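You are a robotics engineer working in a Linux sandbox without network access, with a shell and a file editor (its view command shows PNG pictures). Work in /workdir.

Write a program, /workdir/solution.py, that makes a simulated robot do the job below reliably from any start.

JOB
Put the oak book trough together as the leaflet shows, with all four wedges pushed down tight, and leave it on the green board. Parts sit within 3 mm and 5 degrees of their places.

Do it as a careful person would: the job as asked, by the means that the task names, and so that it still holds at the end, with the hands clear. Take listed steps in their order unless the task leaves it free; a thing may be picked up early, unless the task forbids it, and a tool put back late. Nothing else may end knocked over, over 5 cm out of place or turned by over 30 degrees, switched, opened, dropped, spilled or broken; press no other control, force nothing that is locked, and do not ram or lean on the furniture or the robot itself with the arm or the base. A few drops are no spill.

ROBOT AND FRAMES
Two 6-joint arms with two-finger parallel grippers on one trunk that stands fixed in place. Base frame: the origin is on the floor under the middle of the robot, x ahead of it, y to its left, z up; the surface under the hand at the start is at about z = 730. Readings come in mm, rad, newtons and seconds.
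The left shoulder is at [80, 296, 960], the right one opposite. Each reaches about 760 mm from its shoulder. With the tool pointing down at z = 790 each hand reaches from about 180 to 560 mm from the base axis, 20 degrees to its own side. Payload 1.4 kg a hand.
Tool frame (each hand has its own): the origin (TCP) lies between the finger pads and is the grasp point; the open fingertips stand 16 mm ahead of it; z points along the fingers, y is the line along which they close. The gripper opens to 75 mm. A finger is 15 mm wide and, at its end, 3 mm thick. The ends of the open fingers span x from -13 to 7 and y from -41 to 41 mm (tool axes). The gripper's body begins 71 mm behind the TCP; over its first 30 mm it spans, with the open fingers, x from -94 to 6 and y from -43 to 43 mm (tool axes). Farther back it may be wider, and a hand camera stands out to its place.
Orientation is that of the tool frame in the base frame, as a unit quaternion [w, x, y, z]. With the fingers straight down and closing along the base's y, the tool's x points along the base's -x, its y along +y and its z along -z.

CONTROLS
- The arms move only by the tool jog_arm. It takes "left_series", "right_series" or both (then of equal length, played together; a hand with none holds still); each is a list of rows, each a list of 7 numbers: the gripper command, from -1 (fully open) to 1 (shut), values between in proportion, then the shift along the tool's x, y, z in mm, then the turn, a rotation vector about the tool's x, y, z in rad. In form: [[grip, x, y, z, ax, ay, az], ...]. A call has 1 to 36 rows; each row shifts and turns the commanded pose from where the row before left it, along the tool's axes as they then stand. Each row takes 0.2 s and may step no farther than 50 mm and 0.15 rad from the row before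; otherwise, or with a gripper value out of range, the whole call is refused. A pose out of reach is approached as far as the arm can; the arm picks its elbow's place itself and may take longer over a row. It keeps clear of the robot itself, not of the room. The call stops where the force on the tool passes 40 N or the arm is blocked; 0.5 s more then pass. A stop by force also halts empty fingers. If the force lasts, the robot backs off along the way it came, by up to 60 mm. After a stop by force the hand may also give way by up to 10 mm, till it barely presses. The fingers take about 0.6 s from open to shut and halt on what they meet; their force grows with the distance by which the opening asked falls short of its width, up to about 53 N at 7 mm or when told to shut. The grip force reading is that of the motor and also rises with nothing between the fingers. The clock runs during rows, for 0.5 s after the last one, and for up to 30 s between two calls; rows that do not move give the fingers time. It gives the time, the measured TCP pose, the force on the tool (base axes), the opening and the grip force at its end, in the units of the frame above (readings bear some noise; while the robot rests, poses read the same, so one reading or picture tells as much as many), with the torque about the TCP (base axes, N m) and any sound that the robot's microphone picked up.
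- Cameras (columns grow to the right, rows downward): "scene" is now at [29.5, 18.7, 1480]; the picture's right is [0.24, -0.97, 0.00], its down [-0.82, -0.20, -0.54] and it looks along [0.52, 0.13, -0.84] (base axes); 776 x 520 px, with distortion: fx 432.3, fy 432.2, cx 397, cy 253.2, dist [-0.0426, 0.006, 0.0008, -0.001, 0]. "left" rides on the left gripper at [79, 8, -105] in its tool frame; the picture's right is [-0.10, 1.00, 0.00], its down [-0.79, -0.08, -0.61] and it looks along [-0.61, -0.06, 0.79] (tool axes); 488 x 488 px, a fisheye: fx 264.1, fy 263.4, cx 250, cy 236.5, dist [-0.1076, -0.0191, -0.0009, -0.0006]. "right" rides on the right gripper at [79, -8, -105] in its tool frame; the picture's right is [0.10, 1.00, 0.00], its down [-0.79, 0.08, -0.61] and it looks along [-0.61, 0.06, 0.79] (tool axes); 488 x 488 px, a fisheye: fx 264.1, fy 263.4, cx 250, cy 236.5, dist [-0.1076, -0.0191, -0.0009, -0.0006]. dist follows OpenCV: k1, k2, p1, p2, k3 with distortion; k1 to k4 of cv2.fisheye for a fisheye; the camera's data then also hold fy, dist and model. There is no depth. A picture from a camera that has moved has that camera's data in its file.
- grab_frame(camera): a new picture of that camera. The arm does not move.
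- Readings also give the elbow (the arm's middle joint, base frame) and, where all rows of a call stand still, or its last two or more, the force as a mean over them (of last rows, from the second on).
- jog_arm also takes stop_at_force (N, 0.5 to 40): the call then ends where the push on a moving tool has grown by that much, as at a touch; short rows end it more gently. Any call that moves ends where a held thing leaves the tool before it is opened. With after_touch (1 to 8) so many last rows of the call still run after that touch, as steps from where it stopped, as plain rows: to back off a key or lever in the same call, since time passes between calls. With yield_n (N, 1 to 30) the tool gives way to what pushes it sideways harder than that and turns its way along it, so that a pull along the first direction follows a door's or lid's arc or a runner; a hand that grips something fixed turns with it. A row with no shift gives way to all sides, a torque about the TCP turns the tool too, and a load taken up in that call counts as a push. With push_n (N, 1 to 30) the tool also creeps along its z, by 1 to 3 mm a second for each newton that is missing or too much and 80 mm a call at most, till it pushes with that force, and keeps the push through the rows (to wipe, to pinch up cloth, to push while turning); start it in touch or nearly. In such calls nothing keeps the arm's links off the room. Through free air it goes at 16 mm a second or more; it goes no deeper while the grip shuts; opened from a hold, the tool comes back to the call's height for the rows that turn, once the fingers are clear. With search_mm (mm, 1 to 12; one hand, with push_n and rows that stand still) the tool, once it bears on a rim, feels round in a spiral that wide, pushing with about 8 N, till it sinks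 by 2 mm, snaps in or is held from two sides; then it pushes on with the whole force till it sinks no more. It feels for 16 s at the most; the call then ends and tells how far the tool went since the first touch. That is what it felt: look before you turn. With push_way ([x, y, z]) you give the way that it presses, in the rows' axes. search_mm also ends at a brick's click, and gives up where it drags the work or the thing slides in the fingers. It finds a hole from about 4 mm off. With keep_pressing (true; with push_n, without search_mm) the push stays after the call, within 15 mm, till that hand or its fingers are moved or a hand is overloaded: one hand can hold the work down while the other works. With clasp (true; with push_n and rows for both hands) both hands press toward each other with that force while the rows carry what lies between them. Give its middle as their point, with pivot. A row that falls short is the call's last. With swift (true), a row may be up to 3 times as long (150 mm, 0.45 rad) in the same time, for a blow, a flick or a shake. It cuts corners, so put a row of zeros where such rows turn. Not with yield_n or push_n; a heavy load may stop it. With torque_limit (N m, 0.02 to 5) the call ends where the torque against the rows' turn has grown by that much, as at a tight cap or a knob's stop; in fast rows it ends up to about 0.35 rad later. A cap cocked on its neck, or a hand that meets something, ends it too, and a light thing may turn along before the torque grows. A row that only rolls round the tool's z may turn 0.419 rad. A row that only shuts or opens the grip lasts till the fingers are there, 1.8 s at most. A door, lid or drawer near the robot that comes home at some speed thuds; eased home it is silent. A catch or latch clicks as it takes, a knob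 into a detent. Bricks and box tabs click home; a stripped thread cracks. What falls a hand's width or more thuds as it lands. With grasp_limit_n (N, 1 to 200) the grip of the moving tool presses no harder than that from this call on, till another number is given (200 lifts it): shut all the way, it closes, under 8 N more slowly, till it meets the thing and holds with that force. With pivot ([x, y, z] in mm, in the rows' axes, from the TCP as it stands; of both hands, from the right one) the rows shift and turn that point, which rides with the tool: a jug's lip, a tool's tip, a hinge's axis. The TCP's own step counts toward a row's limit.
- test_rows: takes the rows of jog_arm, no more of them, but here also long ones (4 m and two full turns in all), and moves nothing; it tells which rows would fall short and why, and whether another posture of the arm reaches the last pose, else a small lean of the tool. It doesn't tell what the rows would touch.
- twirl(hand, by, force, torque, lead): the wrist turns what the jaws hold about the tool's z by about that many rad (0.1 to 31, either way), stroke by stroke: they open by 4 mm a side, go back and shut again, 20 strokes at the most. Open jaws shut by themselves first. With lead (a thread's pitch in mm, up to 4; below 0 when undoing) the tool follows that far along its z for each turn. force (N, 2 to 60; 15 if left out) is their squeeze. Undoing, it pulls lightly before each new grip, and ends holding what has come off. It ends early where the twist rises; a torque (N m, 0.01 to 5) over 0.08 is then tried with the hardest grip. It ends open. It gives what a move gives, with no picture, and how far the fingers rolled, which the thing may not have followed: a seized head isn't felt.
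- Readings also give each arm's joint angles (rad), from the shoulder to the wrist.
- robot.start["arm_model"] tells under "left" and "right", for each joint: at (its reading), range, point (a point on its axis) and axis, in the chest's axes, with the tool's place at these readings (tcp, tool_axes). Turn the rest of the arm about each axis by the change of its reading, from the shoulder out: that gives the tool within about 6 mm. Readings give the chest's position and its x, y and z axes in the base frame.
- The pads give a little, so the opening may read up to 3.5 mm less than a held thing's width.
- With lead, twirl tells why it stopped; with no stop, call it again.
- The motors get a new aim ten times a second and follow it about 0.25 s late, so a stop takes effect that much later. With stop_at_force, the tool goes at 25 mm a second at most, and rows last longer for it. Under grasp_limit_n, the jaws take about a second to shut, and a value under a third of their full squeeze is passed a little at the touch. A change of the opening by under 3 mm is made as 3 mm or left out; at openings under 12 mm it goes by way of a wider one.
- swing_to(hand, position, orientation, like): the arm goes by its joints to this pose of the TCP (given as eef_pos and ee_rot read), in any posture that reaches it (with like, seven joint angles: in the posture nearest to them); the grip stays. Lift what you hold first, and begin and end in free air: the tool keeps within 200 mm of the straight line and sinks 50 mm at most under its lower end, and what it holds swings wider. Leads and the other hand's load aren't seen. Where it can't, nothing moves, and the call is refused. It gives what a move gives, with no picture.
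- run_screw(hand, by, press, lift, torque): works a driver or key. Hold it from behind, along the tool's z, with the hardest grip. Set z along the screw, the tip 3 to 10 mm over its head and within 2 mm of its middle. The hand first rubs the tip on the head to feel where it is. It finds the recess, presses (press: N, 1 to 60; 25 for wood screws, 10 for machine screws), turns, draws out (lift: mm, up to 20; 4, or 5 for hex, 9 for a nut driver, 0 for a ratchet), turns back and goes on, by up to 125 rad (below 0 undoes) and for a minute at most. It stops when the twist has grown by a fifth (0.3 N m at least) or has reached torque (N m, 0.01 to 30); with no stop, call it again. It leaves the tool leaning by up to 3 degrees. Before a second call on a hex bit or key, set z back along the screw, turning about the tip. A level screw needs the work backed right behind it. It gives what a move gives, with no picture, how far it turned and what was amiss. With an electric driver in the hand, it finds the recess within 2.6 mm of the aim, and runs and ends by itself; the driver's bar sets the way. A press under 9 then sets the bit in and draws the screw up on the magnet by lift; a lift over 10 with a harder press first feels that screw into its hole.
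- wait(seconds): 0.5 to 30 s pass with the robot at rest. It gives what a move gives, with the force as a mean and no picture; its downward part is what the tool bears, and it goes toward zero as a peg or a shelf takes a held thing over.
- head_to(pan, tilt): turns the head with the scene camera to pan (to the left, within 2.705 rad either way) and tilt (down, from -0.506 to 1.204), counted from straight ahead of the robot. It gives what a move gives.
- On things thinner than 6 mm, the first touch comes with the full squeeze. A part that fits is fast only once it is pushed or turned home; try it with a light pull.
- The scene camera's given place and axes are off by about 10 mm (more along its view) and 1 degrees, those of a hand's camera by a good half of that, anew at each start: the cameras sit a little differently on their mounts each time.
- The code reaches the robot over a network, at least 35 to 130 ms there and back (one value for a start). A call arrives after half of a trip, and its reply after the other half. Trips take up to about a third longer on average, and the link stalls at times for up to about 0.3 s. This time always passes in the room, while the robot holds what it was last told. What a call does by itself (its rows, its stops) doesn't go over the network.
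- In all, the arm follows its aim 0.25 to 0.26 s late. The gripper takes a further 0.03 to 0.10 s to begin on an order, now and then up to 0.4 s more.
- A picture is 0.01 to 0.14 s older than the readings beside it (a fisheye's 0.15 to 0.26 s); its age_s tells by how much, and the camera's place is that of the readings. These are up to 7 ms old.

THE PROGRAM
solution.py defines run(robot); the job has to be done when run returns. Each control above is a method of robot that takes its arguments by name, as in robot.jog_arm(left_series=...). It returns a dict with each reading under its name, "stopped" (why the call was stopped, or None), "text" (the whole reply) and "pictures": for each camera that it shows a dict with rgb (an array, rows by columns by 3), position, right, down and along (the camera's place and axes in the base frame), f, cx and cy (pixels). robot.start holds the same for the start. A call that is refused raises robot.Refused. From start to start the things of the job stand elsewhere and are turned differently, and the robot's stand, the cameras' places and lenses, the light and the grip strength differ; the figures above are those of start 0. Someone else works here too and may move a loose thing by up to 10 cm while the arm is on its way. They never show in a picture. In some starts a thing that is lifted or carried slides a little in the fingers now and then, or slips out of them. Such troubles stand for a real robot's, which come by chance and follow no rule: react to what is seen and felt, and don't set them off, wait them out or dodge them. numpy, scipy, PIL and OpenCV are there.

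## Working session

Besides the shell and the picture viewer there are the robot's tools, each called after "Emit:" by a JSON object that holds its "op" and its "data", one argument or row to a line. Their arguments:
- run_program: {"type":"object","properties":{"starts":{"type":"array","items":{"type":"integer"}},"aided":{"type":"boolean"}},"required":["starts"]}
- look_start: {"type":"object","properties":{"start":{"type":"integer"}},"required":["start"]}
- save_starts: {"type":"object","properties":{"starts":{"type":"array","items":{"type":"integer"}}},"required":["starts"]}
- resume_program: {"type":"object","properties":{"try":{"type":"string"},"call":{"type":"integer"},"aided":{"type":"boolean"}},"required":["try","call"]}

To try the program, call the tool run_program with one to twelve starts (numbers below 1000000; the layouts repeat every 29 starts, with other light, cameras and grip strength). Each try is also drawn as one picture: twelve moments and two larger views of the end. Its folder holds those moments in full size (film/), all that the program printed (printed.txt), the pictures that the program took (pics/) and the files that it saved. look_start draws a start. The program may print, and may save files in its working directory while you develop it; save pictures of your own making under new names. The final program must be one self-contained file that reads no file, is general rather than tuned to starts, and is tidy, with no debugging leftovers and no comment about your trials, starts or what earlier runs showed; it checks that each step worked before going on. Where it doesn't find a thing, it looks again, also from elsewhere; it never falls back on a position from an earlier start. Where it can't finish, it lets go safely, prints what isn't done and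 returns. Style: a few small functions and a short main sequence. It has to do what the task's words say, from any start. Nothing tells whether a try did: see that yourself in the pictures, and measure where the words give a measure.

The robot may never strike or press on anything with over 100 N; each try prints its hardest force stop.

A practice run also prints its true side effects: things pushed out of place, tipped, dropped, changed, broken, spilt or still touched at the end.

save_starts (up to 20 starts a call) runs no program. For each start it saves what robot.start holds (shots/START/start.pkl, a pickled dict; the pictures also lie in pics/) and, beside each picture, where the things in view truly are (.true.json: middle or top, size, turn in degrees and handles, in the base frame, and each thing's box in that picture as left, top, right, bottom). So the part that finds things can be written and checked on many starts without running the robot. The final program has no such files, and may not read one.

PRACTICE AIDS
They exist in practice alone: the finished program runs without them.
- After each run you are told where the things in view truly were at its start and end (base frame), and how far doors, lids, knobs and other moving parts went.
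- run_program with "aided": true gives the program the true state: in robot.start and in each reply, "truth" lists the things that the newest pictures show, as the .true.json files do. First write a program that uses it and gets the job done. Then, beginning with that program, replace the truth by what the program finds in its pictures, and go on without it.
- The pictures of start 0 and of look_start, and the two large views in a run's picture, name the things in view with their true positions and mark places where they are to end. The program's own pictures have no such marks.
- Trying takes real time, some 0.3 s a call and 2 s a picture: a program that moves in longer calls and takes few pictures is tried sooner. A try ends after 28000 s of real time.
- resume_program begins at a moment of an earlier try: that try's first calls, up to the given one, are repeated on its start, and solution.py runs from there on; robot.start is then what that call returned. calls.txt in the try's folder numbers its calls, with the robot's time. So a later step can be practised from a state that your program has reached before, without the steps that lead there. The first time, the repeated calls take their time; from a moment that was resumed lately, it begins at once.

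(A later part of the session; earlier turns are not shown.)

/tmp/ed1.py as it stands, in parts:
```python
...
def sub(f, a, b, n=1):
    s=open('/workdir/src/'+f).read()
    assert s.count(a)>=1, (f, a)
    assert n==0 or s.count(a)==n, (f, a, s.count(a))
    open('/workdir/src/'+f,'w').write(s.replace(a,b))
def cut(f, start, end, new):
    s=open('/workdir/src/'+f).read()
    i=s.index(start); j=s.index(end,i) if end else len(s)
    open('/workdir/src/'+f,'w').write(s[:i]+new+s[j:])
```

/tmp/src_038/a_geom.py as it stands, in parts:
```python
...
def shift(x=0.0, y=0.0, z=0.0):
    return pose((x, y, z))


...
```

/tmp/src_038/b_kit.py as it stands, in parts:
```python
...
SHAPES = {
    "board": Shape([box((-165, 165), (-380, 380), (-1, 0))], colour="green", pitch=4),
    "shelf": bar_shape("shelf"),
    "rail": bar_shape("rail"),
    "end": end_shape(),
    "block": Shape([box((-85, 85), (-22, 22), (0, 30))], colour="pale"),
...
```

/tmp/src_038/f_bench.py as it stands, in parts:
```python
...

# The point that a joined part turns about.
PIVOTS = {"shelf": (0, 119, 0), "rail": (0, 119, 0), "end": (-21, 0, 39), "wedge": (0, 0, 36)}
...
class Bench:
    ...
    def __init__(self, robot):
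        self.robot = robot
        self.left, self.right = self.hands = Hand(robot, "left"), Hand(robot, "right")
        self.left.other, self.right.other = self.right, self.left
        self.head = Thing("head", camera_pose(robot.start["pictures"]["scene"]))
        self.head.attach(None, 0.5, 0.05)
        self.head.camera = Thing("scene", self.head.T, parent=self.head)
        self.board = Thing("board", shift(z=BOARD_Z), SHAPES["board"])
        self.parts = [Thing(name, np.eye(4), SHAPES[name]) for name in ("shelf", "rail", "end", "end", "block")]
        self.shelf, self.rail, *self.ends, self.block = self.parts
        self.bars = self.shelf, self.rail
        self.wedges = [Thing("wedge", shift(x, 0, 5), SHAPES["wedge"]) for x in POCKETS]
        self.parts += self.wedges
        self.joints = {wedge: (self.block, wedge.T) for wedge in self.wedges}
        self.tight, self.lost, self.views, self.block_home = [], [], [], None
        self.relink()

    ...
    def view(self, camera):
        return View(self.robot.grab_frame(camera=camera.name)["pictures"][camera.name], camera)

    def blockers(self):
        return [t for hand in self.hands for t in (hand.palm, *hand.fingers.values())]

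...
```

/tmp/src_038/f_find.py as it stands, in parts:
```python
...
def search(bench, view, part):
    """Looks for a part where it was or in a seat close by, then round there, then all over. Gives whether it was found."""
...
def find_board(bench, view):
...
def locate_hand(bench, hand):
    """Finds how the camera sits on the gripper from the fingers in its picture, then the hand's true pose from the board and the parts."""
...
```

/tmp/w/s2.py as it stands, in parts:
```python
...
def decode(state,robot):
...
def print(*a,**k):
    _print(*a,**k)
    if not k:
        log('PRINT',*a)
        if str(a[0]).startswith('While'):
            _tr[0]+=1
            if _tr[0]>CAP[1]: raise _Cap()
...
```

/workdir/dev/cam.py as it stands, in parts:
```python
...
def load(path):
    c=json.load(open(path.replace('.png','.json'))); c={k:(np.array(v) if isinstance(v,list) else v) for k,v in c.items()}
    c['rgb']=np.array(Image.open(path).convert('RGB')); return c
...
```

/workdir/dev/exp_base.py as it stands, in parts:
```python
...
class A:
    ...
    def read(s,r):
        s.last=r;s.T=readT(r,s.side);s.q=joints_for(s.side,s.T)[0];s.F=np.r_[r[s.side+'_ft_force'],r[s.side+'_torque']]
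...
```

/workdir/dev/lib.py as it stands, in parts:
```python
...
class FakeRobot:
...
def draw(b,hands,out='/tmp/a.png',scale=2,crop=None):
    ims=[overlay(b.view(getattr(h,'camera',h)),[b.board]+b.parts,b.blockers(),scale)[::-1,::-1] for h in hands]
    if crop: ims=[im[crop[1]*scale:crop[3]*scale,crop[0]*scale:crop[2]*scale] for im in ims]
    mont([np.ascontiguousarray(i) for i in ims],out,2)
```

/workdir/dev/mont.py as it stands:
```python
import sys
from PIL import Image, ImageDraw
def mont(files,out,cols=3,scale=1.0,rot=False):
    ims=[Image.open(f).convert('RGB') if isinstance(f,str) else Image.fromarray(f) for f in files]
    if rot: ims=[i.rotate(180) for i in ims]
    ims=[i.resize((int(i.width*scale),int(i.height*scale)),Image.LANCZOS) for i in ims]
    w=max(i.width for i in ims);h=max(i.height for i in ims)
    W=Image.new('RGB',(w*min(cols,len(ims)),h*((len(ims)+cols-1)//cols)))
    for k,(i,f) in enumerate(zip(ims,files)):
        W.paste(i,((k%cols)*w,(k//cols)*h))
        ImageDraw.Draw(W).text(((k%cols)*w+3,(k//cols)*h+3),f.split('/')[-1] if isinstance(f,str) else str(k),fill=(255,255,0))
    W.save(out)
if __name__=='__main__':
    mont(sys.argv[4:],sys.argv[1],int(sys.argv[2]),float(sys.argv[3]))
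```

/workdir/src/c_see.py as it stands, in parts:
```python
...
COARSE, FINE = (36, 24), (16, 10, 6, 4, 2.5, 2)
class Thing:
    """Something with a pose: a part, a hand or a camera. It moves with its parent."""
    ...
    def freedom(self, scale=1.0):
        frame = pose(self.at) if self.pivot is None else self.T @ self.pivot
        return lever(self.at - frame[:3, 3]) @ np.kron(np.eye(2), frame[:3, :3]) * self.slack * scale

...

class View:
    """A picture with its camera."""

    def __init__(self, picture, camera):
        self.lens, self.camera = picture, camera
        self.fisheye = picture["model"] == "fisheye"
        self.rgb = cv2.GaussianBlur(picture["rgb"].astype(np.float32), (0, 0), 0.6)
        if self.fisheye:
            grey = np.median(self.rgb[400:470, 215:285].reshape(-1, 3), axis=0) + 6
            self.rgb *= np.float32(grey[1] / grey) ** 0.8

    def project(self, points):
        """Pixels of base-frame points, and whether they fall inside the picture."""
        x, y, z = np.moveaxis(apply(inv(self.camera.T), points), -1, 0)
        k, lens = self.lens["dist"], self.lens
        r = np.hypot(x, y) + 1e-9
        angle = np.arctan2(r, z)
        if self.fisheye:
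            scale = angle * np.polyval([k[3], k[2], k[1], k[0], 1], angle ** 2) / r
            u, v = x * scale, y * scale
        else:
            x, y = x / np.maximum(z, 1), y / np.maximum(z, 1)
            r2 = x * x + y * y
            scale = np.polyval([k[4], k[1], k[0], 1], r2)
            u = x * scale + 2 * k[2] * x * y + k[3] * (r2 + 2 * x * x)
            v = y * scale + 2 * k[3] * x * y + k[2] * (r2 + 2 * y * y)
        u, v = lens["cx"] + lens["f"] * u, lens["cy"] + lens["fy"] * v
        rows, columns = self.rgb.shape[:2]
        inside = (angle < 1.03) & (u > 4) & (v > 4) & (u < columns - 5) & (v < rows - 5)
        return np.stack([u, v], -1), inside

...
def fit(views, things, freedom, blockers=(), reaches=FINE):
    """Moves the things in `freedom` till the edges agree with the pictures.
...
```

```bash
cd /workdir; python3 - <<'E'
exec(open('/tmp/ed1.py').read())
cut('c_see.py','        if self.fisheye:\n            grey','    def project','''        if self.fisheye:  # the colour cast shows on the gripper's grey body, or else on the room as a whole
            self.rgb *= np.float32(cast(np.median(self.rgb[400:470, 215:285].reshape(-1, 3), axis=0)) ** -0.8)
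        else:
            self.rgb *= np.float32((1.03, 1, 0.93) / cast(self.rgb.mean((0, 1))))

''')
sub('c_see.py','class View:','''def cast(rgb):
    return (rgb + 6) / (rgb[1] + 6)


class View:''')
E
cat > /tmp/h3.py <<'E'
import os; os.environ['OMP_NUM_THREADS']='1'; os.environ['OPENBLAS_NUM_THREADS']='1'
exec(open('/workdir/dev/lib.py').read())
from PIL import Image
d='/workdir/runs/038_start109/'
state,pics=pickle.load(open(d+'s000.pkl','rb')); r=FakeRobot(pics); b,_=decode(state,r)
v=b.view(b.head.camera); print(find_board(b,v),b.board.found)
for p in (*b.bars,*b.ends,b.block): print(p.name,search(b,v,p),p.found,p.at)
things=[b.board]+b.parts
fit([v], things, {t: t.freedom(2) for t in things} | {b.head: b.head.freedom(20)}, b.blockers(), FINE[2:])
j=json.load(open(d+'pics/007_left.json')); print(j.keys())
r.pics['left']={**j,'rgb':np.array(Image.open(d+'pics/007_left.png').convert('RGB'))}
_bf=best_fit
def best_fit(*a,**k): s=_bf(*a,**k); print('share',s,[(t.found,t.in_view) for t in a[1]]); return s
print(locate_hand(b,b.left))
draw(b,[b.left])
E
python3 /tmp/h3.py
```

```text
True 0.8629629629629629
shelf True 0.990990990990991 [527.61 -51.43 749.  ]
rail True 1.0 [386.84 -47.22 762.  ]
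end True 1.0 [ 515.04 -297.06  740.  ]
end True 0.9552238805970149 [530.97 193.95 740.  ]
block True 0.9782608695652174 [ 481.91 -385.88  740.  ]
dict_keys(['position', 'right', 'down', 'along', 'f', 'cx', 'cy', 'fy', 'dist', 'model', 'age_s'])
share 0.7882882882882883 [(np.float64(0.875), np.float64(112.0)), (np.float64(0.6880733944954128), np.float64(109.0))]
share 0.9572649572649573 [(np.float64(0.9761904761904762), np.float64(168.0)), (np.float64(0.9555555555555556), np.float64(45.0)), (np.float64(0.95), np.float64(40.0)), (np.float64(0.0), np.float64(0.0)), (np.float64(0.9578947368421052), np.float64(95.0)), (np.float64(0.0), np.float64(3.0)), (np.float64(0.0), np.float64(0.0)), (np.float64(0.0), np.float64(0.0)), (np.float64(0.0), np.float64(0.0)), (np.float64(0.0), np.float64(0.0))]
True
```

View /tmp/a.png

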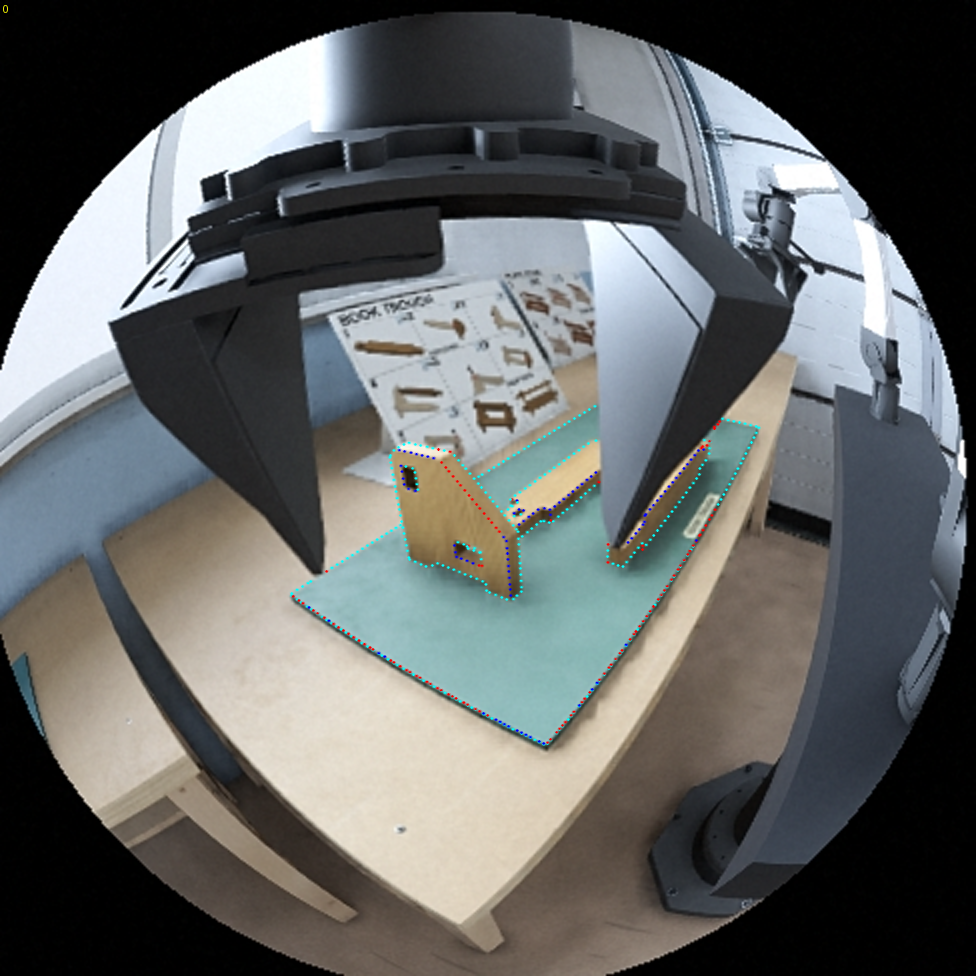

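```bash
cd /workdir; python3 - <<'E'
exec(open('/tmp/ed1.py').read())
sub('f_bench.py','Thing(name, np.eye(4), SHAPES[name])','Thing(name, NOWHERE, SHAPES[name])')
sub('f_bench.py','# The point that a joined part turns about.','NOWHERE = shift(z=-1e4)\n# The point that a joined part turns about.')
E
grep -n -E "^(join|fasten|start_end|level|feed|  FED|PRINT|checkpoint|recover|bring|press)" runs/038_start115/log.txt | sed -n '1,200p' | cut -c1-110 | awk 'NR>14' | head -90
```

```text
205:press_home rail
223:checkpoint 3 t= 368.9
224:fasten left hand rail
260:feed wedge [0. 0.] (0, 0, 0) 
274:  FED wedge True
286:checkpoint 4 t= 469.6
287:join end
306:bring_together end
312:start_end end
313:level
316:feed end [0. 0.] (-21.0, 9.0, 39.2) 
340:  FED end True
341:feed end [0. 0.] (45.2, 9.0, 105.7) second
377:  FED end False
378:feed end [0. 0.] (45.2, 9.0, 105.7) second
414:  FED end False
415:feed end [-1.96  0.  ] (45.2, 9.0, 105.7) second
429:  FED end False
430:feed end [0.   2.24] (45.2, 9.0, 105.7) second
466:  FED end False
467:feed end [1.96 0.  ] (45.2, 9.0, 105.7) second
503:  FED end False
504:feed end [ 0.   -2.24] (45.2, 9.0, 105.7) second
540:  FED end False
541:feed end [0. 0.] (45.2, 9.0, 105.7) second
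577:  FED end False
578:feed end [0. 0.] (-21.0, 9.0, 39.2) 
615:  FED end False
616:PRINT While putting the end on: the right end does not take up both tenons
617:recover False
633:join end
652:bring_together end
659:start_end end
660:level
663:feed end [0. 0.] (-21.0, 9.0, 39.2) 
700:  FED end False
701:feed end [0. 0.] (-21.0, 9.0, 39.2) 
738:  FED end False
739:feed end [-1.96  0.  ] (-21.0, 9.0, 39.2) 
776:  FED end False
777:feed end [0.   2.24] (-21.0, 9.0, 39.2) 
802:  FED end False
803:feed end [1.96 0.  ] (-21.0, 9.0, 39.2) 
840:  FED end False
841:feed end [ 0.   -2.24] (-21.0, 9.0, 39.2) 
878:  FED end False
879:feed end [0. 0.] (-21.0, 9.0, 39.2) 
```

```bash
cd /workdir; sed -n '205,430p' runs/038_start115/log.txt | cut -c1-170; grep -E "shelf|rail|trough end" runs/038_start115/truth.txt | sed -n '30,75p' | cut -c1-80
```

```text
press_home rail
    brace [-0.26  1.47  0.15]
  look 64 t=354 (0.5s) 0.95 l[1.  0.2 0.3 0.2 0.1 0.3] r[ 0.8 -1.  -0.3 -0.1  0.1 -0. ] s0.99/333 r0.95/296 e0.96/164 w0.67/42
       tilt 5.6 s L-0.1 [-0.2 -2.8] r L29.9 [0.4 0.3] ws+1 -0.4
    brace [-0.26  1.47  0.15]
  look 65 t=357 (0.4s) 0.95 l[ 0.2 -0.3  0.2 -0.1  0.  -0.1] r[ 0.1 -0.3  0.1  0.1 -0.  -0. ] s1.00/325 r0.94/300 e0.97/185 w0.68/44
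       tilt 5.5 s L-0.2 [-0.3 -2.9] r L15.5 [ 1.1 -0.6] ws+1 -0.4
    brace [-0.17  0.98  0.1 ]
  look 66 t=360 (0.5s) 0.93 l[ 0.  -0.2 -0.   0.  -0.   0.1] r[ 0.1  0.2 -0.2  0.   0.   0. ] s0.99/314 r0.92/307 e0.94/187 w0.63/46
       tilt 5.5 s L-0.2 [-0.1 -3.3] r L3.3 [1.8 0.7] ws+1 -0.4
    brace [-0.17  0.98  0.1 ]
  look 67 t=362 (0.4s) 0.94 l[-0.  -0.3  0.  -0.   0.  -0. ] r[ 0.2 -0.7  0.   0.   0.1  0.1] s0.99/299 r0.94/307 e0.98/195 w0.61/46
       tilt 5.4 s L-0.2 [ 0.1 -3.7] r L-0.2 [0.6 0.9] ws+1 -0.4
  look 68 t=364 (0.4s) 0.94 l[ 0.6 -1.2  0.6  0.   0.2  0.1] r[ 0.1 -0.  -0.2  0.   0.2  0.1] s1.00/303 r0.92/309 e0.97/197 w0.65/46
       tilt 5.6 s L-0.1 [ 0.4 -3.9] r L-0.0 [-0.3  2.9] ws+1 -0.4
release right hand
  look 69 t=369 (0.3s) 0.96 r[ 0.5 -0.4  0.1  0.1 -0.1 -0.1] s0.97/164 r1.00/202 e0.92/104
       tilt 6.5 s L0.0 [ 0.1 -1. ] r L0.3 [-0.3 -6.4] ws+1 -0.4
checkpoint 3 t= 368.9
fasten left hand rail
supply_wedge left hand rail
draw_wedge
take right hand wedge
  choose come_near  1.00 (0.0s)
  look 70 t=381 (0.3s) 0.96 r[ 0.8  1.1 -0.8 -0.3 -0.4  0.5] s0.99/67 r1.00/33 e0.94/178 b0.98/144 w1.00/23 w1.00/26 w1.00/28
       tilt 6.4 s L0.0 [ 0.5 -0.4] r L0.3 [-0.4 -6.8] ws+1 -0.5
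  look 71 t=384 (0.2s) 0.96 r[ 0.2 -0.3  0.6 -0.1  0.  -0. ] s0.97/64 r0.95/22 e0.97/183 b0.97/162 w0.96/27 w1.00/30 w1.00/33
  look 72 t=389 (0.2s) 0.96 r[-0.   0.9 -0.3  0.1 -0.   0.2] s0.97/67 r1.00/15 e0.95/184 b0.99/182 w1.00/27 w1.00/36 w0.97/39
lift right hand 40
  look 73 t=393 (0.2s) 0.95 r[-0.2 -0.7 -0.1 -0.  -0.2 -0.3] s0.96/81 r1.00/51 e0.95/210 b0.99/140 w0.75/28 w1.00/25 w0.96/28
lay_by rail
  choose lay_by [385.65 183.97 740.     0.     0.    10.27] 1.00 (0.0s)
put_down left hand
  look 74 t=397 (0.2s) 0.91 l[ 1.5 -0.7  0.5 -0.5 -0.2 -0.5] s1.00/203 r0.70/153 e1.00/12 e0.99/124 w0.73/45
  look 75 t=400 (0.3s) 0.96 l[ 0.4  0.5 -0.2 -0.1  0.1  0.4] s1.00/200 r0.91/150 e0.98/131 w0.77/44
release left hand
  look 76 t=405 (0.3s) 0.93 l[ 0.2  0.4 -0.7 -0.3 -0.2 -0.4] s0.99/202 r0.86/162 e1.00/32 e0.94/159 w0.55/31
       tilt 8.2 s L0.3 [1. 9.] r L1.2 [  0.9 -12. ] ws+1 -0.6
hand_over right hand left hand
  choose hand_over  1.00 (0.0s)
  choose make_way  1.00 (0.0s)
  look 77 t=411 (0.5s) 0.86 r[-0.5  1.6  1.7 -0.1  0.2 -0.1] s0.95/201 r0.95/189 e0.96/50 e0.93/68 b0.33/27 w0.89/27 w0.00/20 w1.00/21
take left hand wedge
  choose come_near  1.00 (0.0s)
  look 78 t=417 (0.2s) 0.93 l[ 2.1  2.3 -2.2  0.5  0.5  0.6] s1.00/99 r0.99/89 e0.91/152 b0.79/33 w0.95/44
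       tilt 8.5 s L0.4 [ 0.7 10.8] r L1.6 [  1.3 -12.2] ws+1 -0.6
  look 79 t=421 (0.2s) 0.93 l[-0.5 -0.5 -0.7 -0.2  0.1 -0.1] s1.00/97 r0.97/77 e0.89/167 b0.89/35 w0.98/53
  look 80 t=425 (0.2s) 0.94 l[-0.7 -0.6  0.2  0.2 -0.  -0.1] s1.00/97 r0.97/75 e0.90/183 b0.81/37 w0.98/62
release right hand
  look 81 t=431 (0.7s) 0.78 r[0.5 1.8 0.1 0.1 0.1 0.5] s0.75/99 r0.80/119 e0.84/69 w0.89/27
       tilt 8.5 s L0.4 [ 0.1 10.3] r L1.3 [  0.9 -13.2] ws+1 -0.6
start_wedge left hand rail
  choose make_way  1.00 (0.0s)
  look 82 t=438 (0.2s) 0.92 l[-0.3  1.6 -0.3  0.1 -0.2 -0.1] s0.95/63 r0.82/62 e0.89/71 e0.92/167 b1.00/25 w0.80/15 w1.00/61
       tilt 7.9 s L0.4 [-0.5  8. ] r L1.3 [  1.2 -13.1] ws+1 -0.6
feed wedge [0. 0.] (0, 0, 0) 
  look 83 t=441 (0.2s) 0.94 l[1.5 1.6 0.3 0.  0.  0.3] s1.00/58 r0.90/59 e0.93/70 e0.96/183 b1.00/25 w0.76/17 w1.00/60
       tilt 8.2 s L0.3 [-0.2  9.8] r L1.3 [  0.6 -12. ] ws+1 -0.6
    misfit -3 [0.9  8.64 7.26 0.06 0.   0.25]
    aim -3 3.0 1s [ 1.4  0.3  0.3 -0.1  0.2 -0.4]
    aim -3 0.5 1s [ 0.3  0.5  0.5 -0.1  0.7  0.1]
  look 84 t=443 (0.2s) 0.92 l[-0.1 -1.1 -0.2 -0.   0.1 -0.4] s0.93/57 r0.77/62 e0.94/67 e0.94/188 b0.96/25 w0.78/18 w1.00/60
       tilt 8.1 s L0.2 [-0.3  9. ] r L1.3 [  0.7 -12.8] ws+1 -0.6
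    misfit -3 [-0.32 -1.01  0.19 -0.12  0.79 -0.38]
    aim 3.5 0.6 2s [-0.1  0.1 -0.4  0.4  1.2 -0.9]
    push 2.0 moved [ 0.12  3.58 -4.24] 
  look 85 t=453 (0.2s) 0.90 l[-0.5 -0.8  0.3 -0.  -0.1 -0.1] s0.98/46 r0.68/59 e0.84/62 e0.91/191 b1.00/25 w0.74/19 w1.00/48
       tilt 7.6 s L0.2 [-0.2  6.8] r L1.2 [ -0.2 -11.4] ws+1 -0.6
    misfit 0 [-0.36  1.43 -7.52  2.03  1.39 -0.72]
  FED wedge True
drive left hand rail
    brace [-0.14  0.79 -1.5 ]
    push 9.1 moved [-0.2  -0.79 -4.44] 
  look 86 t=461 (0.2s) 0.89 l[-0.2 -0.   0.1  0.   0.1  0.1] s1.00/51 r0.79/52 e0.72/18 e0.90/210 w0.68/25 w0.89/18
       tilt 7.1 s L0.3 [-0.1  4.8] r L1.0 [-3.5 -9.4] ws+1 -0.6 wr+1 0.5
    push 14.1 moved [-0.65 -1.42 -1.69] 
  look 87 t=465 (0.2s) 0.92 l[ 0.5  0.6  0.2 -0.1 -0.1  0.2] s1.00/53 r0.96/48 e0.75/16 e0.92/214 w0.65/26 w0.94/18
       tilt 6.9 s L0.3 [-0.3  4.2] r L0.9 [-5.  -7.8] ws+1 -0.6 wr+1 -0.9
release left hand
  look 88 t=470 (0.2s) 0.90 l[ 0.2  0.  -0.3  0.1  0.  -0.2] s0.98/43 r0.89/55 e0.78/58 e0.93/187 b0.91/22 w0.73/22 w0.75/24
       tilt 7.9 s L0.3 [-1.1  7.8] r L0.9 [-2.3 -9.5] ws+1 -0.6 wr+1 -0.8
checkpoint 4 t= 469.6
join end
  choose best_grasp [-18.   0.  98.   0. 145.   0.] 1.00 (0.0s)
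take right hand end
  choose come_near  1.00 (0.0s)
  look 89 t=478 (0.2s) 0.93 r[-0.9 -2.9 -1.8  0.2  0.2  0.1] s0.96/82 r0.81/110 e0.89/123 b1.00/101 w0.93/29 w1.00/24
       tilt 8.2 s L0.3 [-2.2  8.9] r L1.0 [-0.7 -9.7] ws+1 -0.6 wr+1 -0.8
  look 90 t=481 (0.2s) 0.95 r[-0.9  1.6  1.2 -0.1  0.3 -0.1] s0.96/84 r0.85/108 e0.94/178 b1.00/103 w1.00/33 w1.00/26
       tilt 8.2 s L0.2 [-2.2  9.1] r L1.0 [-0.3 -9.1] ws+1 -0.6 wr+1 -0.8
  look 91 t=485 (0.2s) 0.96 r[-0.8  0.3 -0.7 -0.1 -0.1 -0.1] s0.99/74 r0.97/99 e0.94/180 b0.93/110 w1.00/42 w1.00/29
  look 92 t=489 (0.2s) 0.98 r[-0.   0.6 -0.3  0.1  0.1  0.3] s0.98/63 r0.96/92 e0.98/193 b0.98/102 w1.00/48 w1.00/32
lift right hand 8
  look 93 t=492 (0.2s) 0.96 r[ 0.2 -0.5 -0.3  0.   0.1 -0.2] s0.98/57 r0.98/95 e0.91/193 b0.98/99 w1.00/46 w1.00/34
  choose best_grasp [-18.   0.  98.   0. 145.   0.] 1.00 (0.0s)
take left hand end
  choose come_near  1.00 (0.0s)
  look 94 t=500 (0.2s) 0.91 l[-1.8 -3.8  2.  -0.7 -0.6 -0.1] s1.00/201 r0.84/164 e0.93/44 e0.87/98 w0.72/25 w0.48/21
       tilt 8.2 s L0.3 [-1.4 10.5] R179.3 r L0.9 [-0.4 -7.2] R183.0 ws+1 -0.6 wr+1 -0.7
  look 95 t=503 (0.2s) 0.92 l[-0.6 -0.  -1.1  0.  -0.1 -0. ] s1.00/212 r0.81/159 e1.00/16 e0.97/179 w0.73/26 w0.68/28
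  look 96 t=508 (0.2s) 0.90 l[-0.1 -0.1  0.1 -0.1  0.2 -0. ] s1.00/202 r0.70/145 e0.96/164 w0.82/34 w0.75/28
bring_together end
  choose bring_together [374.39 206.98 740.     0.     0.    10.34] 1.00 (0.1s)
lift left hand 8
  look 97 t=512 (0.3s) 0.93 l[ 0.   0.6 -0.1  0.3  0.2  0. ] s1.00/199 r0.82/154 e0.95/129 w0.67/33
  look 98 t=514 (0.2s) 0.91 l[-0.9  0.8  0.1  0.2 -0.  -0. ] s1.00/202 r0.75/153 e1.00/11 e0.93/129 w0.58/33
  look 99 t=517 (0.2s) 0.91 l[ 0.6 -0.   0.2 -0.1 -0.2 -0. ] s1.00/200 r0.77/154 e0.93/15 e0.93/129 w0.67/33
start_end end
level
  look 100 t=520 (0.7s) 0.91 l[-0.2  0.4 -0.6  0.  -0.1  0. ] r[-0.6  1.4 -0.7  0.2 -0.2  0. ] h[ 0.1  0.2 -0.   0.  -0.   0. ] s0.99/380 r0.68/308 e0.98/242 e0.93/162 b1
       tilt -3.3 s L0.1 [  0.1 -11.1] R69.0 r L0.6 [ 1.8 -8.8] R68.5 ws+1 -1.0 wr+1 -0.7
feed end [0. 0.] (-21.0, 9.0, 39.2) 
  look 101 t=520 (0.8s) 0.94 r[-0.1  0.3  0.2 -0.   0.  -0. ] l[ 0.1  0.2 -0.2  0.  -0.   0. ] h[ 0.   0.1 -0.   0.   0.  -0. ] s1.00/379 r0.83/308 e0.99/234 e0.94/142 b1
       tilt -3.4 s L0.1 [  0.3 -10.7] R68.8 r L0.6 [ 0.3 -5.9] R68.3 ws+1 -1.0 wr+1 -0.7
    misfit -3 [  1.56 -10.61  17.18  -3.7   -0.1    4.9 ]
    aim -3 3.0 1s [0.2 0.1 1.  0.4 0.1 0.3]
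    aim -3 0.7 6s [-0.4 -0.5  0.9  0.5  0.4  0.2]
  look 102 t=533 (0.7s) 0.93 r[-1.3  0.9  0.3  0.   0.1  0.1] l[ 0.   0.5 -0.2 -0.1 -0.1 -0.1] h[-0.   0.   0.1  0.   0.   0. ] s1.00/363 r0.80/306 e0.96/235 e0.91/140 b1
       tilt -3.3 s L0.2 [  0.  -10.5] R57.0 r L0.5 [ 1.4 -6.9] R67.4 ws+1 -0.9 wr+1 -0.7
    misfit -3 [-2.08 -0.07  1.8   0.58  0.45  0.18]
    aim -3 3.0 2s [-0.1 -0.5  1.1  0.3 -0.  -0. ]
    aim -3 0.7 6s [-0.5 -0.4  1.1  0.2  0.1  0.2]
  look 103 t=541 (0.6s) 0.93 r[ 0.5 -0.4 -0.3  0.  -0.  -0.1] l[-0.   0.2 -0.2  0.  -0.  -0. ] h[-0.   0.1  0.1  0.   0.   0. ] s0.99/367 r0.82/297 e0.94/235 e0.90/137 b1
       tilt -3.3 s L0.2 [  0.1 -10.6] R58.2 r L0.4 [ 1.3 -6.4] R68.4 ws+1 -0.8 wr+1 -0.7
    misfit -3 [-0.61 -1.2   1.61  0.1  -0.06 -0.03]
    aim -3 3.0 0s [-0.6 -1.2  1.6  0.1 -0.1 -0. ]
    aim -3 0.7 2s [-0.2 -0.7 -0.2  0.3  0.1 -0.2]
  look 104 t=543 (0.7s) 0.93 r[ 0.   0.2  0.2 -0.1 -0.1 -0. ] l[ 0.  -0.   0.2 -0.   0.   0. ] h[0.  0.1 0.  0.  0.  0. ] s0.99/367 r0.82/284 e0.94/236 e0.93/136 b1.00/29
       tilt -3.3 s L0.2 [  0.5 -10.8] R57.7 r L0.4 [ 1.1 -6.1] R68.2 ws+1 -0.7 wr+1 -0.7
    misfit -3 [-0.18 -0.67  0.    0.21  0.08 -0.27]
    aim 3.5 0.9 6s [-0.4  0.   1.   1.6  0.  -0.2]
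    push 2.0 moved [-0.36  6.05  0.7 ] [-2.24 -0.78 -0.42]
  look 105 t=557 (0.8s) 0.93 r[ 0.4 -0.8 -0.4 -0.  -0.  -0.1] l[ 0.3  1.2 -0.1  0.  -0.1  0.2] h[ 0.   0.   0.1 -0.   0.   0. ] s0.99/366 r0.81/302 e0.94/239 e0.94/136 b1
       tilt -3.1 s L0.2 [ 1.1 -9.8] R45.7 r L0.4 [ 1.9 -7. ] R58.3 ws+1 -0.6 wr+1 -0.7
    misfit 0 [-1.44  8.21  1.55  2.5   0.07  0.36]
  FED end True
feed end [0. 0.] (45.2, 9.0, 105.7) second
  look 106 t=557 (0.7s) 0.92 r[-0.  0. -0. -0.  0.  0.] l[-0.   0.1 -0.1 -0.  -0.  -0. ] h[-0.   0.   0.1 -0.   0.   0. ] s0.99/365 r0.79/302 e0.90/238 e0.95/134 b1.00/26
       tilt -3.1 s L0.2 [  1.2 -10. ] R45.8 r L0.4 [ 2.1 -7.1] R58.4 ws+1 -0.5 wr+1 -0.7
    misfit -3 [-2.28 -1.38 -0.97  2.05  0.09  0.81]
    aim -3 0.7 9s [-1.4 -1.4 -0.2  1.7 -0.1  1.2]
  look 107 t=565 (0.7s) 0.94 r[-0.2  0.6  0.   0.1  0.1  0.1] l[-0.  -0.1  0.1  0.1  0.  -0. ] h[-0.   0.   0.1 -0.   0.   0. ] s0.99/367 r0.83/303 e0.95/231 e0.93/138 b1
       tilt -3.2 s L0.3 [  1.2 -10. ] R45.7 r L0.4 [ 2.1 -7.3] R57.8 ws+1 -0.4 wr+1 -0.7
    misfit -3 [-2.46 -0.88 -0.66  1.98 -0.11  1.1 ]
    brace [0.39 0.02 0.39]
    aim -3 0.7 6s [-0.9 -2.7  0.6  2.  -0.1  1.5]
  look 108 t=574 (0.7s) 0.94 r[-1.2  1.6 -0.2 -0.  -0.   0.2] l[ 0.2 -0.3  0.  -0.1 -0.1 -0. ] h[-0.   0.1  0.1  0.   0.   0. ] s0.98/363 r0.83/300 e0.96/228 e0.93/134 b1
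       tilt -3.2 s L0.2 [ 1.9 -9.7] R45.8 r L0.4 [ 2.2 -7.3] R57.3 ws+1 -0.3 wr+1 -0.7
    misfit -3 [-1.96 -0.36 -0.37  2.16 -0.08  1.78]
    brace [0.67 0.04 0.69]
    aim -3 0.7 6s [-0.1 -0.7  0.7  2.2 -0.3  1.6]
  look 109 t=583 (0.8s) 0.93 r[-0.5  0.1 -0.2 -0.1  0.1  0.1] l[ 0.2  0.  -0.1 -0.1 -0.1  0. ] h[-0.   0.   0.1 -0.   0.   0. ] s1.00/365 r0.82/299 e0.93/235 e0.94/136 b1
       tilt -3.2 s L0.3 [ 2.4 -9.1] R45.9 r L0.4 [ 1.9 -7.3] R57.7 ws+1 -0.2 wr+1 -0.7
    misfit -3 [-1.1  -0.79  0.25  2.16 -0.09  1.5 ]
    brace [0.78 0.05 0.8 ]
    aim -3 0.7 6s [ 0.3 -0.3  0.7  2.2 -0.2  1.7]
  look 110 t=591 (0.7s) 0.93 r[ 0.1  0.1 -0.1  0.   0.  -0. ] l[0.1 0.4 0.1 0.  0.  0.1] h[ 0.   0.1  0.1  0.   0.  -0. ] s0.99/363 r0.83/303 e0.96/239 e0.92/131 b1.00/23
       tilt -3.2 s L0.3 [ 3.6 -8.6] R46.1 r L0.4 [ 1.9 -7.8] R57.7 ws+1 -0.1 wr+1 -0.7
    misfit -3 [-0.16 -0.8   1.49  2.17 -0.1   1.53]
    brace [0.61 0.04 0.63]
    aim -3 0.7 6s [ 0.2 -0.8  1.4  2.5  0.1  1.7]
  look 111 t=600 (0.6s) 0.93 r[ 0.3 -0.   0.1 -0.  -0.1 -0.2] l[-0.1  0.4 -0.1  0.  -0.  -0.1] h[ 0.   0.   0.1 -0.   0.   0. ] s0.98/366 r0.81/305 e0.94/237 e0.91/134 b1
       tilt -3.2 s L0.4 [ 4.3 -8.2] R46.5 r L0.4 [ 2. -8.] R58.3 ws+1 -0.0 wr+1 -0.7
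    misfit -3 [ 0.46 -1.4   2.11  2.46 -0.11  1.6 ]
    brace [0.29 0.02 0.3 ]
    aim -3 0.7 6s [-0.4 -1.6  0.9  2.5  0.1  1.8]
    aim 3.5 0.9 5s [-1.1 -3.7 -0.2  2.9 -0.1  2.4]
    push 2.0 moved [ 0.29 -1.01  0.16] [-0.14 -0.18  0.11]
  look 112 t=621 (0.7s) 0.93 r[ 0.5 -0.9  0.1 -0.  -0.  -0. ] l[-0.2  0.1 -0.3  0.1  0.1 -0.1] h[ 0.   0.1  0.1 -0.   0.   0. ] s0.99/376 r0.82/280 e0.95/225 e0.91/138 b1
       tilt -3.1 s L0.4 [  3.7 -10.1] R51.2 r L0.4 [ 1.5 -7. ] R56.1 ws+1 -0.0 wr+1 -0.7
    misfit 0 [ 0.13 -2.15  0.24  1.06 -0.64  3.82]
    aim -6 3.0 3s [-2.6 -1.3 -0.4  0.6 -0.6  0.6]
  FED end False
feed end [0. 0.] (45.2, 9.0, 105.7) second
  look 113 t=626 (0.7s) 0.92 r[-0.4  0.9 -0.1 -0.1 -0.1  0.1] l[-0.1 -0.2 -0.4 -0.1 -0.  -0.2] h[ 0.   0.   0.1 -0.   0.   0. ] s0.98/364 r0.81/298 e0.94/233 e0.88/132 b1
       tilt -3.2 s L0.3 [  2.7 -10.3] R47.0 r L0.4 [ 1.8 -7.6] R59.7 ws+1 -0.1 wr+1 -0.7
    misfit -3 [-1.61 -2.72  0.18  1.49 -0.69  0.09]
    aim -3 0.7 7s [-0.7 -3.1 -0.2  1.6 -0.2  1.3]
  look 114 t=634 (0.7s) 0.94 r[-0.6  0.7 -0.1 -0.  -0.1  0.1] l[-0.   0.1 -0.1 -0.   0.   0. ] h[ 0.   0.   0.1 -0.   0.   0. ] s0.98/369 r0.85/294 e0.94/232 e0.91/131 b1
       tilt -3.2 s L0.3 [  2.1 -10.8] R48.1 r L0.4 [ 1.9 -8. ] R59.4 ws+1 -0.2 wr+1 -0.7
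    misfit -3 [-1.78 -2.47  0.14  1.62 -0.43  1.4 ]
    brace [0.2  0.01 0.21]
    aim -3 0.7 6s [-1.  -3.2  0.2  2.1 -0.3  1.5]
  look 115 t=642 (0.8s) 0.93 r[-0.1 -0.   0.  -0.1  0.  -0.2] l[-0.  -0.2 -0.   0.  -0.  -0.1] h[ 0.   0.   0.1 -0.   0.   0. ] s0.99/367 r0.83/293 e0.92/235 e0.89/132 b1
       tilt -3.3 s L0.3 [  2.3 -10.7] R48.5 r L0.4 [ 2.  -8.3] R60.4 ws+1 -0.1 wr+1 -0.6
    misfit -3 [-1.38 -3.49 -0.03  2.07 -0.28  1.26]
    brace [0.37 0.02 0.38]
    aim -3 0.7 1s [-0.6 -3.5  0.4  1.9 -0.3  1.3]
  look 116 t=646 (0.7s) 0.93 r[ 0.   0.3  0.1  0.1 -0.   0.1] l[ 0.2  0.2  0.1 -0.1  0.   0.1] h[ 0.   0.   0.1 -0.   0.   0. ] s0.99/368 r0.82/296 e0.94/232 e0.91/131 b1
       tilt -3.2 s L0.3 [  2.5 -10.5] R48.7 r L0.4 [ 2.1 -8.2] R60.5 ws+1 -0.1 wr+1 -0.6
    misfit -3 [-1.34 -3.6   0.14  2.04 -0.31  1.32]
    brace [0.52 0.03 0.54]
    aim -3 0.7 6s [-0.2 -2.8  0.9  2.  -0.4  1.5]
  look 117 t=654 (0.7s) 0.93 r[ 0.1 -0.3 -0.2 -0.   0.1 -0. ] l[ 0.2  0.5 -0.  -0.   0.   0.1] h[ 0.   0.   0.1  0.   0.  -0. ] s0.98/371 r0.86/297 e0.91/241 e0.90/132 b1
       tilt -3.2 s L0.3 [  2.9 -10.4] R49.1 r L0.4 [ 2.2 -8.4] R60.6 ws+1 -0.0 wr+1 -0.6
    misfit -3 [-1.14 -3.72  0.68  1.98 -0.42  1.44]
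    brace [0.58 0.04 0.59]
    aim -3 0.7 6s [ 0.  -2.8  0.8  2.7 -0.1  2. ]
  look 118 t=663 (0.8s) 0.93 r[-0.1  0.  -0.  -0.1 -0.1  0. ] l[ 0.2  0.4  0.1 -0.  -0.1  0.1] h[ 0.   0.   0.1 -0.   0.   0. ] s0.98/370 r0.88/295 e0.90/242 e0.90/135 b1
       tilt -3.2 s L0.3 [  3. -10.] R48.6 r L0.4 [ 2.5 -8.7] R60.4 ws+1 0.1 wr+1 -0.6
    misfit -3 [-0.96 -3.45  0.85  2.62 -0.07  1.9 ]
    brace [0.59 0.04 0.6 ]
    aim -3 0.7 5s [-0.2 -2.2  0.6  2.5 -0.3  2. ]
    aim 3.5 0.9 5s [-0.2 -4.2  0.5  3.5 -0.5  2.5]
    push 2.0 moved [0.09 0.73 0.56] [-0.26 -0.06 -0.69]
  look 119 t=683 (0.8s) 0.92 r[ 0.8 -1.4 -0.2  0.   0.  -0.3] l[ 0.   0.1 -0.1 -0.  -0.  -0. ] h[ 0.   0.1  0.1 -0.   0.   0. ] s0.98/371 r0.79/281 e0.92/231 e0.90/135 b1
       tilt -3.1 s L0.4 [  4.9 -10.4] R50.6 r L0.4 [ 2.9 -7.2] R56.3 ws+1 0.3 wr+1 -0.6
    misfit 0 [-0.14 -2.32  0.19  1.79 -0.64  3.88]
    aim -6 3.0 3s [-2.8 -0.5  0.   0.8 -0.7  0.9]
  FED end False
feed end [-1.96  0.  ] (45.2, 9.0, 105.7) second
  look 120 t=689 (0.7s) 0.93 r[ 0.3 -0.1 -0.   0.  -0.  -0.2] l[0.  0.  0.2 0.  0.  0. ] h[ 0.   0.   0.1 -0.   0.  -0. ] s0.98/367 r0.87/297 e0.89/246 e0.87/130 b1.00/26
       tilt -3.1 s L0.4 [  3.9 -11.2] R47.7 r L0.4 [ 2.9 -8.7] R61.0 ws+1 0.4 wr+1 -0.6
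    misfit -3 [ 0.36 -4.02  0.83  1.85 -0.67 -0.07]
    aim -3 0.7 2s [-0.3 -1.9  0.3  1.7 -0.4  1.2]
  look 121 t=691 (0.7s) 0.93 r[-0.2  0.1  0.  -0.   0.  -0. ] l[-0.   0.   0.1 -0.   0.  -0. ] h[0.  0.1 0.1 0.  0.  0. ] s0.98/363 r0.86/292 e0.93/234 e0.90/133 b1.00/23
       tilt -3.1 s L0.3 [  2.9 -11.6] R47.2 r L0.4 [ 3.1 -8.8] R58.9 ws+1 0.4 wr+1 -0.6
    misfit -3 [-0.72 -2.    0.34  1.66 -0.41  1.18]
    aim 3.5 0.9 6s [-1.2 -2.7  0.4  3.  -0.2  2.4]
    push 2.0 moved [0.44 0.27 0.93] [-0.98 -0.97  0.01]
  look 122 t=704 (0.8s) 0.93 r[ 1.1 -1.7 -0.4 -0.1 -0.  -0.2] l[ 0.3  1.3 -0.5 -0.  -0.2  0.1] h[ 0.   0.   0.1 -0.   0.   0. ] s0.98/372 r0.81/278 e0.93/240 e0.92/136 b1
       tilt -3.1 s L0.3 [  2.2 -11.5] R49.8 r L0.4 [ 2.8 -7.9] R55.5 ws+1 0.5 wr+1 -0.6
    misfit 0 [-2.65 -1.61 -0.38  1.42 -0.5   3.52]
    aim -6 3.0 3s [-1.1 -1.9 -0.3  0.1 -0.8  0.3]
  FED end False
feed end [0.   2.24] (45.2, 9.0, 105.7) second
36 183.5 trough end [462. 217. 808.] [18.0, 140.0, 135.0] -90.0
47 249.6 trough shelf [444. 101. 767.] [328.0, 58.0, 18.0] -92.0
47 249.6 trough end [468. 218. 808.] [18.0, 140.0, 135.0] -92.0
48 258.3 trough shelf [444. 102. 767.] [328.0, 58.0, 18.0] -92.0
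48 258.3 trough end [468. 216. 809.] [18.0, 140.0, 135.0] -92.0
54 288.5 trough rail [330.   3. 785.] [328.0, 18.0, 44.0] -89.0
58 309.4 trough shelf [445. 101. 772.] [328.0, 58.0, 18.0] -92.0
58 309.4 trough rail [274.   1. 783.] [328.0, 18.0, 44.0] -89.0
58 309.4 trough end [470. 215. 814.] [18.0, 140.0, 135.0] -92.0
58 309.4 trough end [ 468. -241.  808.] [18.0, 140.0, 135.0] -89.0
59 312.4 trough shelf [391.  55. 776.] [328.0, 58.0, 18.0] -80.0
59 312.4 trough rail [275.   1. 783.] [328.0, 18.0, 44.0] -89.0
59 312.4 trough end [393. 173. 818.] [18.0, 140.0, 135.0] -80.0
60 315.8 trough shelf [387.  59. 767.] [328.0, 58.0, 18.0] -80.0
60 315.8 trough rail [275.   2. 783.] [328.0, 18.0, 44.0] -89.0
60 315.8 trough end [388. 176. 809.] [18.0, 140.0, 135.0] -80.0
61 326.6 trough shelf [387.  58. 767.] [328.0, 58.0, 18.0] -80.0
61 326.6 trough rail [466.  -9. 823.] [328.0, 18.0, 44.0] -80.0
62 338.0 trough rail [462.   8. 826.] [328.0, 18.0, 44.0] -80.0
62 338.0 trough end [388. 175. 809.] [18.0, 140.0, 135.0] -80.0
63 351.4 trough shelf [388.  55. 767.] [328.0, 58.0, 18.0] -80.0
63 351.4 trough rail [462.  20. 828.] [328.0, 18.0, 44.0] -80.0
63 351.4 trough end [388. 173. 809.] [18.0, 140.0, 135.0] -80.0
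64 354.3 trough rail [459.  32. 831.] [328.0, 18.0, 44.0] -80.0
65 357.0 trough shelf [387.  55. 768.] [328.0, 58.0, 18.0] -80.0
65 357.0 trough rail [457.  45. 833.] [328.0, 18.0, 44.0] -80.0
66 359.6 trough rail [455.  57. 835.] [328.0, 18.0, 44.0] -80.0
66 359.6 trough end [388. 172. 809.] [18.0, 140.0, 135.0] -80.0
67 361.8 trough rail [454.  61. 836.] [328.0, 18.0, 44.0] -80.0
68 363.7 trough rail [454.  60. 835.] [328.0, 18.0, 44.0] -80.0
69 368.9 trough rail [454.  60. 830.] [328.0, 18.0, 44.0] -80.0
74 396.7 trough shelf [388.  58. 779.] [328.0, 58.0, 18.0] -79.0
74 396.7 trough rail [453.  70. 842.] [328.0, 18.0, 44.0] -80.0
74 396.7 trough end [387. 179. 808.] [18.0, 140.0, 135.0] -79.0
75 400.2 trough rail [454.  61. 831.] [328.0, 18.0, 44.0] -80.0
76 405.1 trough shelf [388.  53. 767.] [328.0, 58.0, 18.0] -80.0
76 405.1 trough rail [455.  55. 823.] [328.0, 18.0, 44.0] -80.0
76 405.1 trough end [389. 169. 809.] [18.0, 140.0, 135.0] -80.0
85 452.6 trough shelf [388.  54. 767.] [328.0, 58.0, 18.0] -80.0
85 452.6 trough rail [455.  57. 825.] [328.0, 18.0, 44.0] -80.0
85 452.6 trough end [388. 170. 809.] [18.0, 140.0, 135.0] -80.0
86 461.2 trough rail [455.  57. 828.] [328.0, 18.0, 44.0] -80.0
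93 492.4 trough end [ 471. -240.  816.] [18.0, 140.0, 135.0] -89.0
94 500.2 trough end [ 471. -239.  817.] [18.0, 140.0, 135.0] -89.0
97 511.6 trough shelf [391.  51. 772.] [328.0, 58.0, 18.0] -80.0
97 511.6 trough rail [458.  54. 837.] [328.0, 18.0, 44.0] -79.0
```

```bash
cd /workdir/runs/038_start115; grep wedge truth.txt | awk '$1>=80 && $1<130' | cut -c1-80 | head -20; python3 ../../dev/mont.py /tmp/a.png 2 1 v088_left.jpg v096_left.jpg v107_right.jpg v107_left.jpg
```

```text
81 431.0 dark wedge [356. -96. 844.] [17.0, 8.0, 64.0] -89.0
82 438.5 dark wedge [429. 209. 922.] [17.0, 8.0, 64.0] -78.0
83 440.9 dark wedge [431. 192. 904.] [17.0, 8.0, 64.0] -78.0
84 443.3 dark wedge [432. 184. 896.] [17.0, 8.0, 64.0] -79.0
85 452.6 dark wedge [364. 185. 780.] [17.0, 8.0, 64.0] -80.0
85 452.6 dark wedge [432. 188. 886.] [17.0, 8.0, 64.0] -79.0
86 461.2 dark wedge [431. 188. 848.] [17.0, 8.0, 64.0] -79.0
87 464.8 dark wedge [431. 188. 846.] [17.0, 8.0, 64.0] -79.0
88 469.6 dark wedge [431. 187. 847.] [17.0, 8.0, 64.0] -80.0
88 469.6 dark wedge [ 462. -330.  777.] [17.0, 8.0, 64.0] -105.0
89 477.6 dark wedge [ 424. -319.  777.] [17.0, 8.0, 64.0] -105.0
97 511.6 dark wedge [368. 182. 790.] [17.0, 8.0, 64.0] -80.0
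97 511.6 dark wedge [434. 185. 856.] [17.0, 8.0, 64.0] -79.0
98 513.8 dark wedge [344. 219. 784.] [17.0, 8.0, 64.0] -79.0
98 513.8 dark wedge [409. 235. 850.] [17.0, 8.0, 64.0] -79.0
99 517.1 dark wedge [346. 218. 779.] [17.0, 8.0, 64.0] -80.0
99 517.1 dark wedge [411. 233. 844.] [17.0, 8.0, 64.0] -80.0
100 520.1 dark wedge [411. 234. 844.] [17.0, 8.0, 64.0] -79.0
102 532.6 dark wedge [347. 218. 779.] [17.0, 8.0, 64.0] -79.0
105 556.6 dark wedge [347. 219. 779.] [17.0, 8.0, 64.0] -79.0
```

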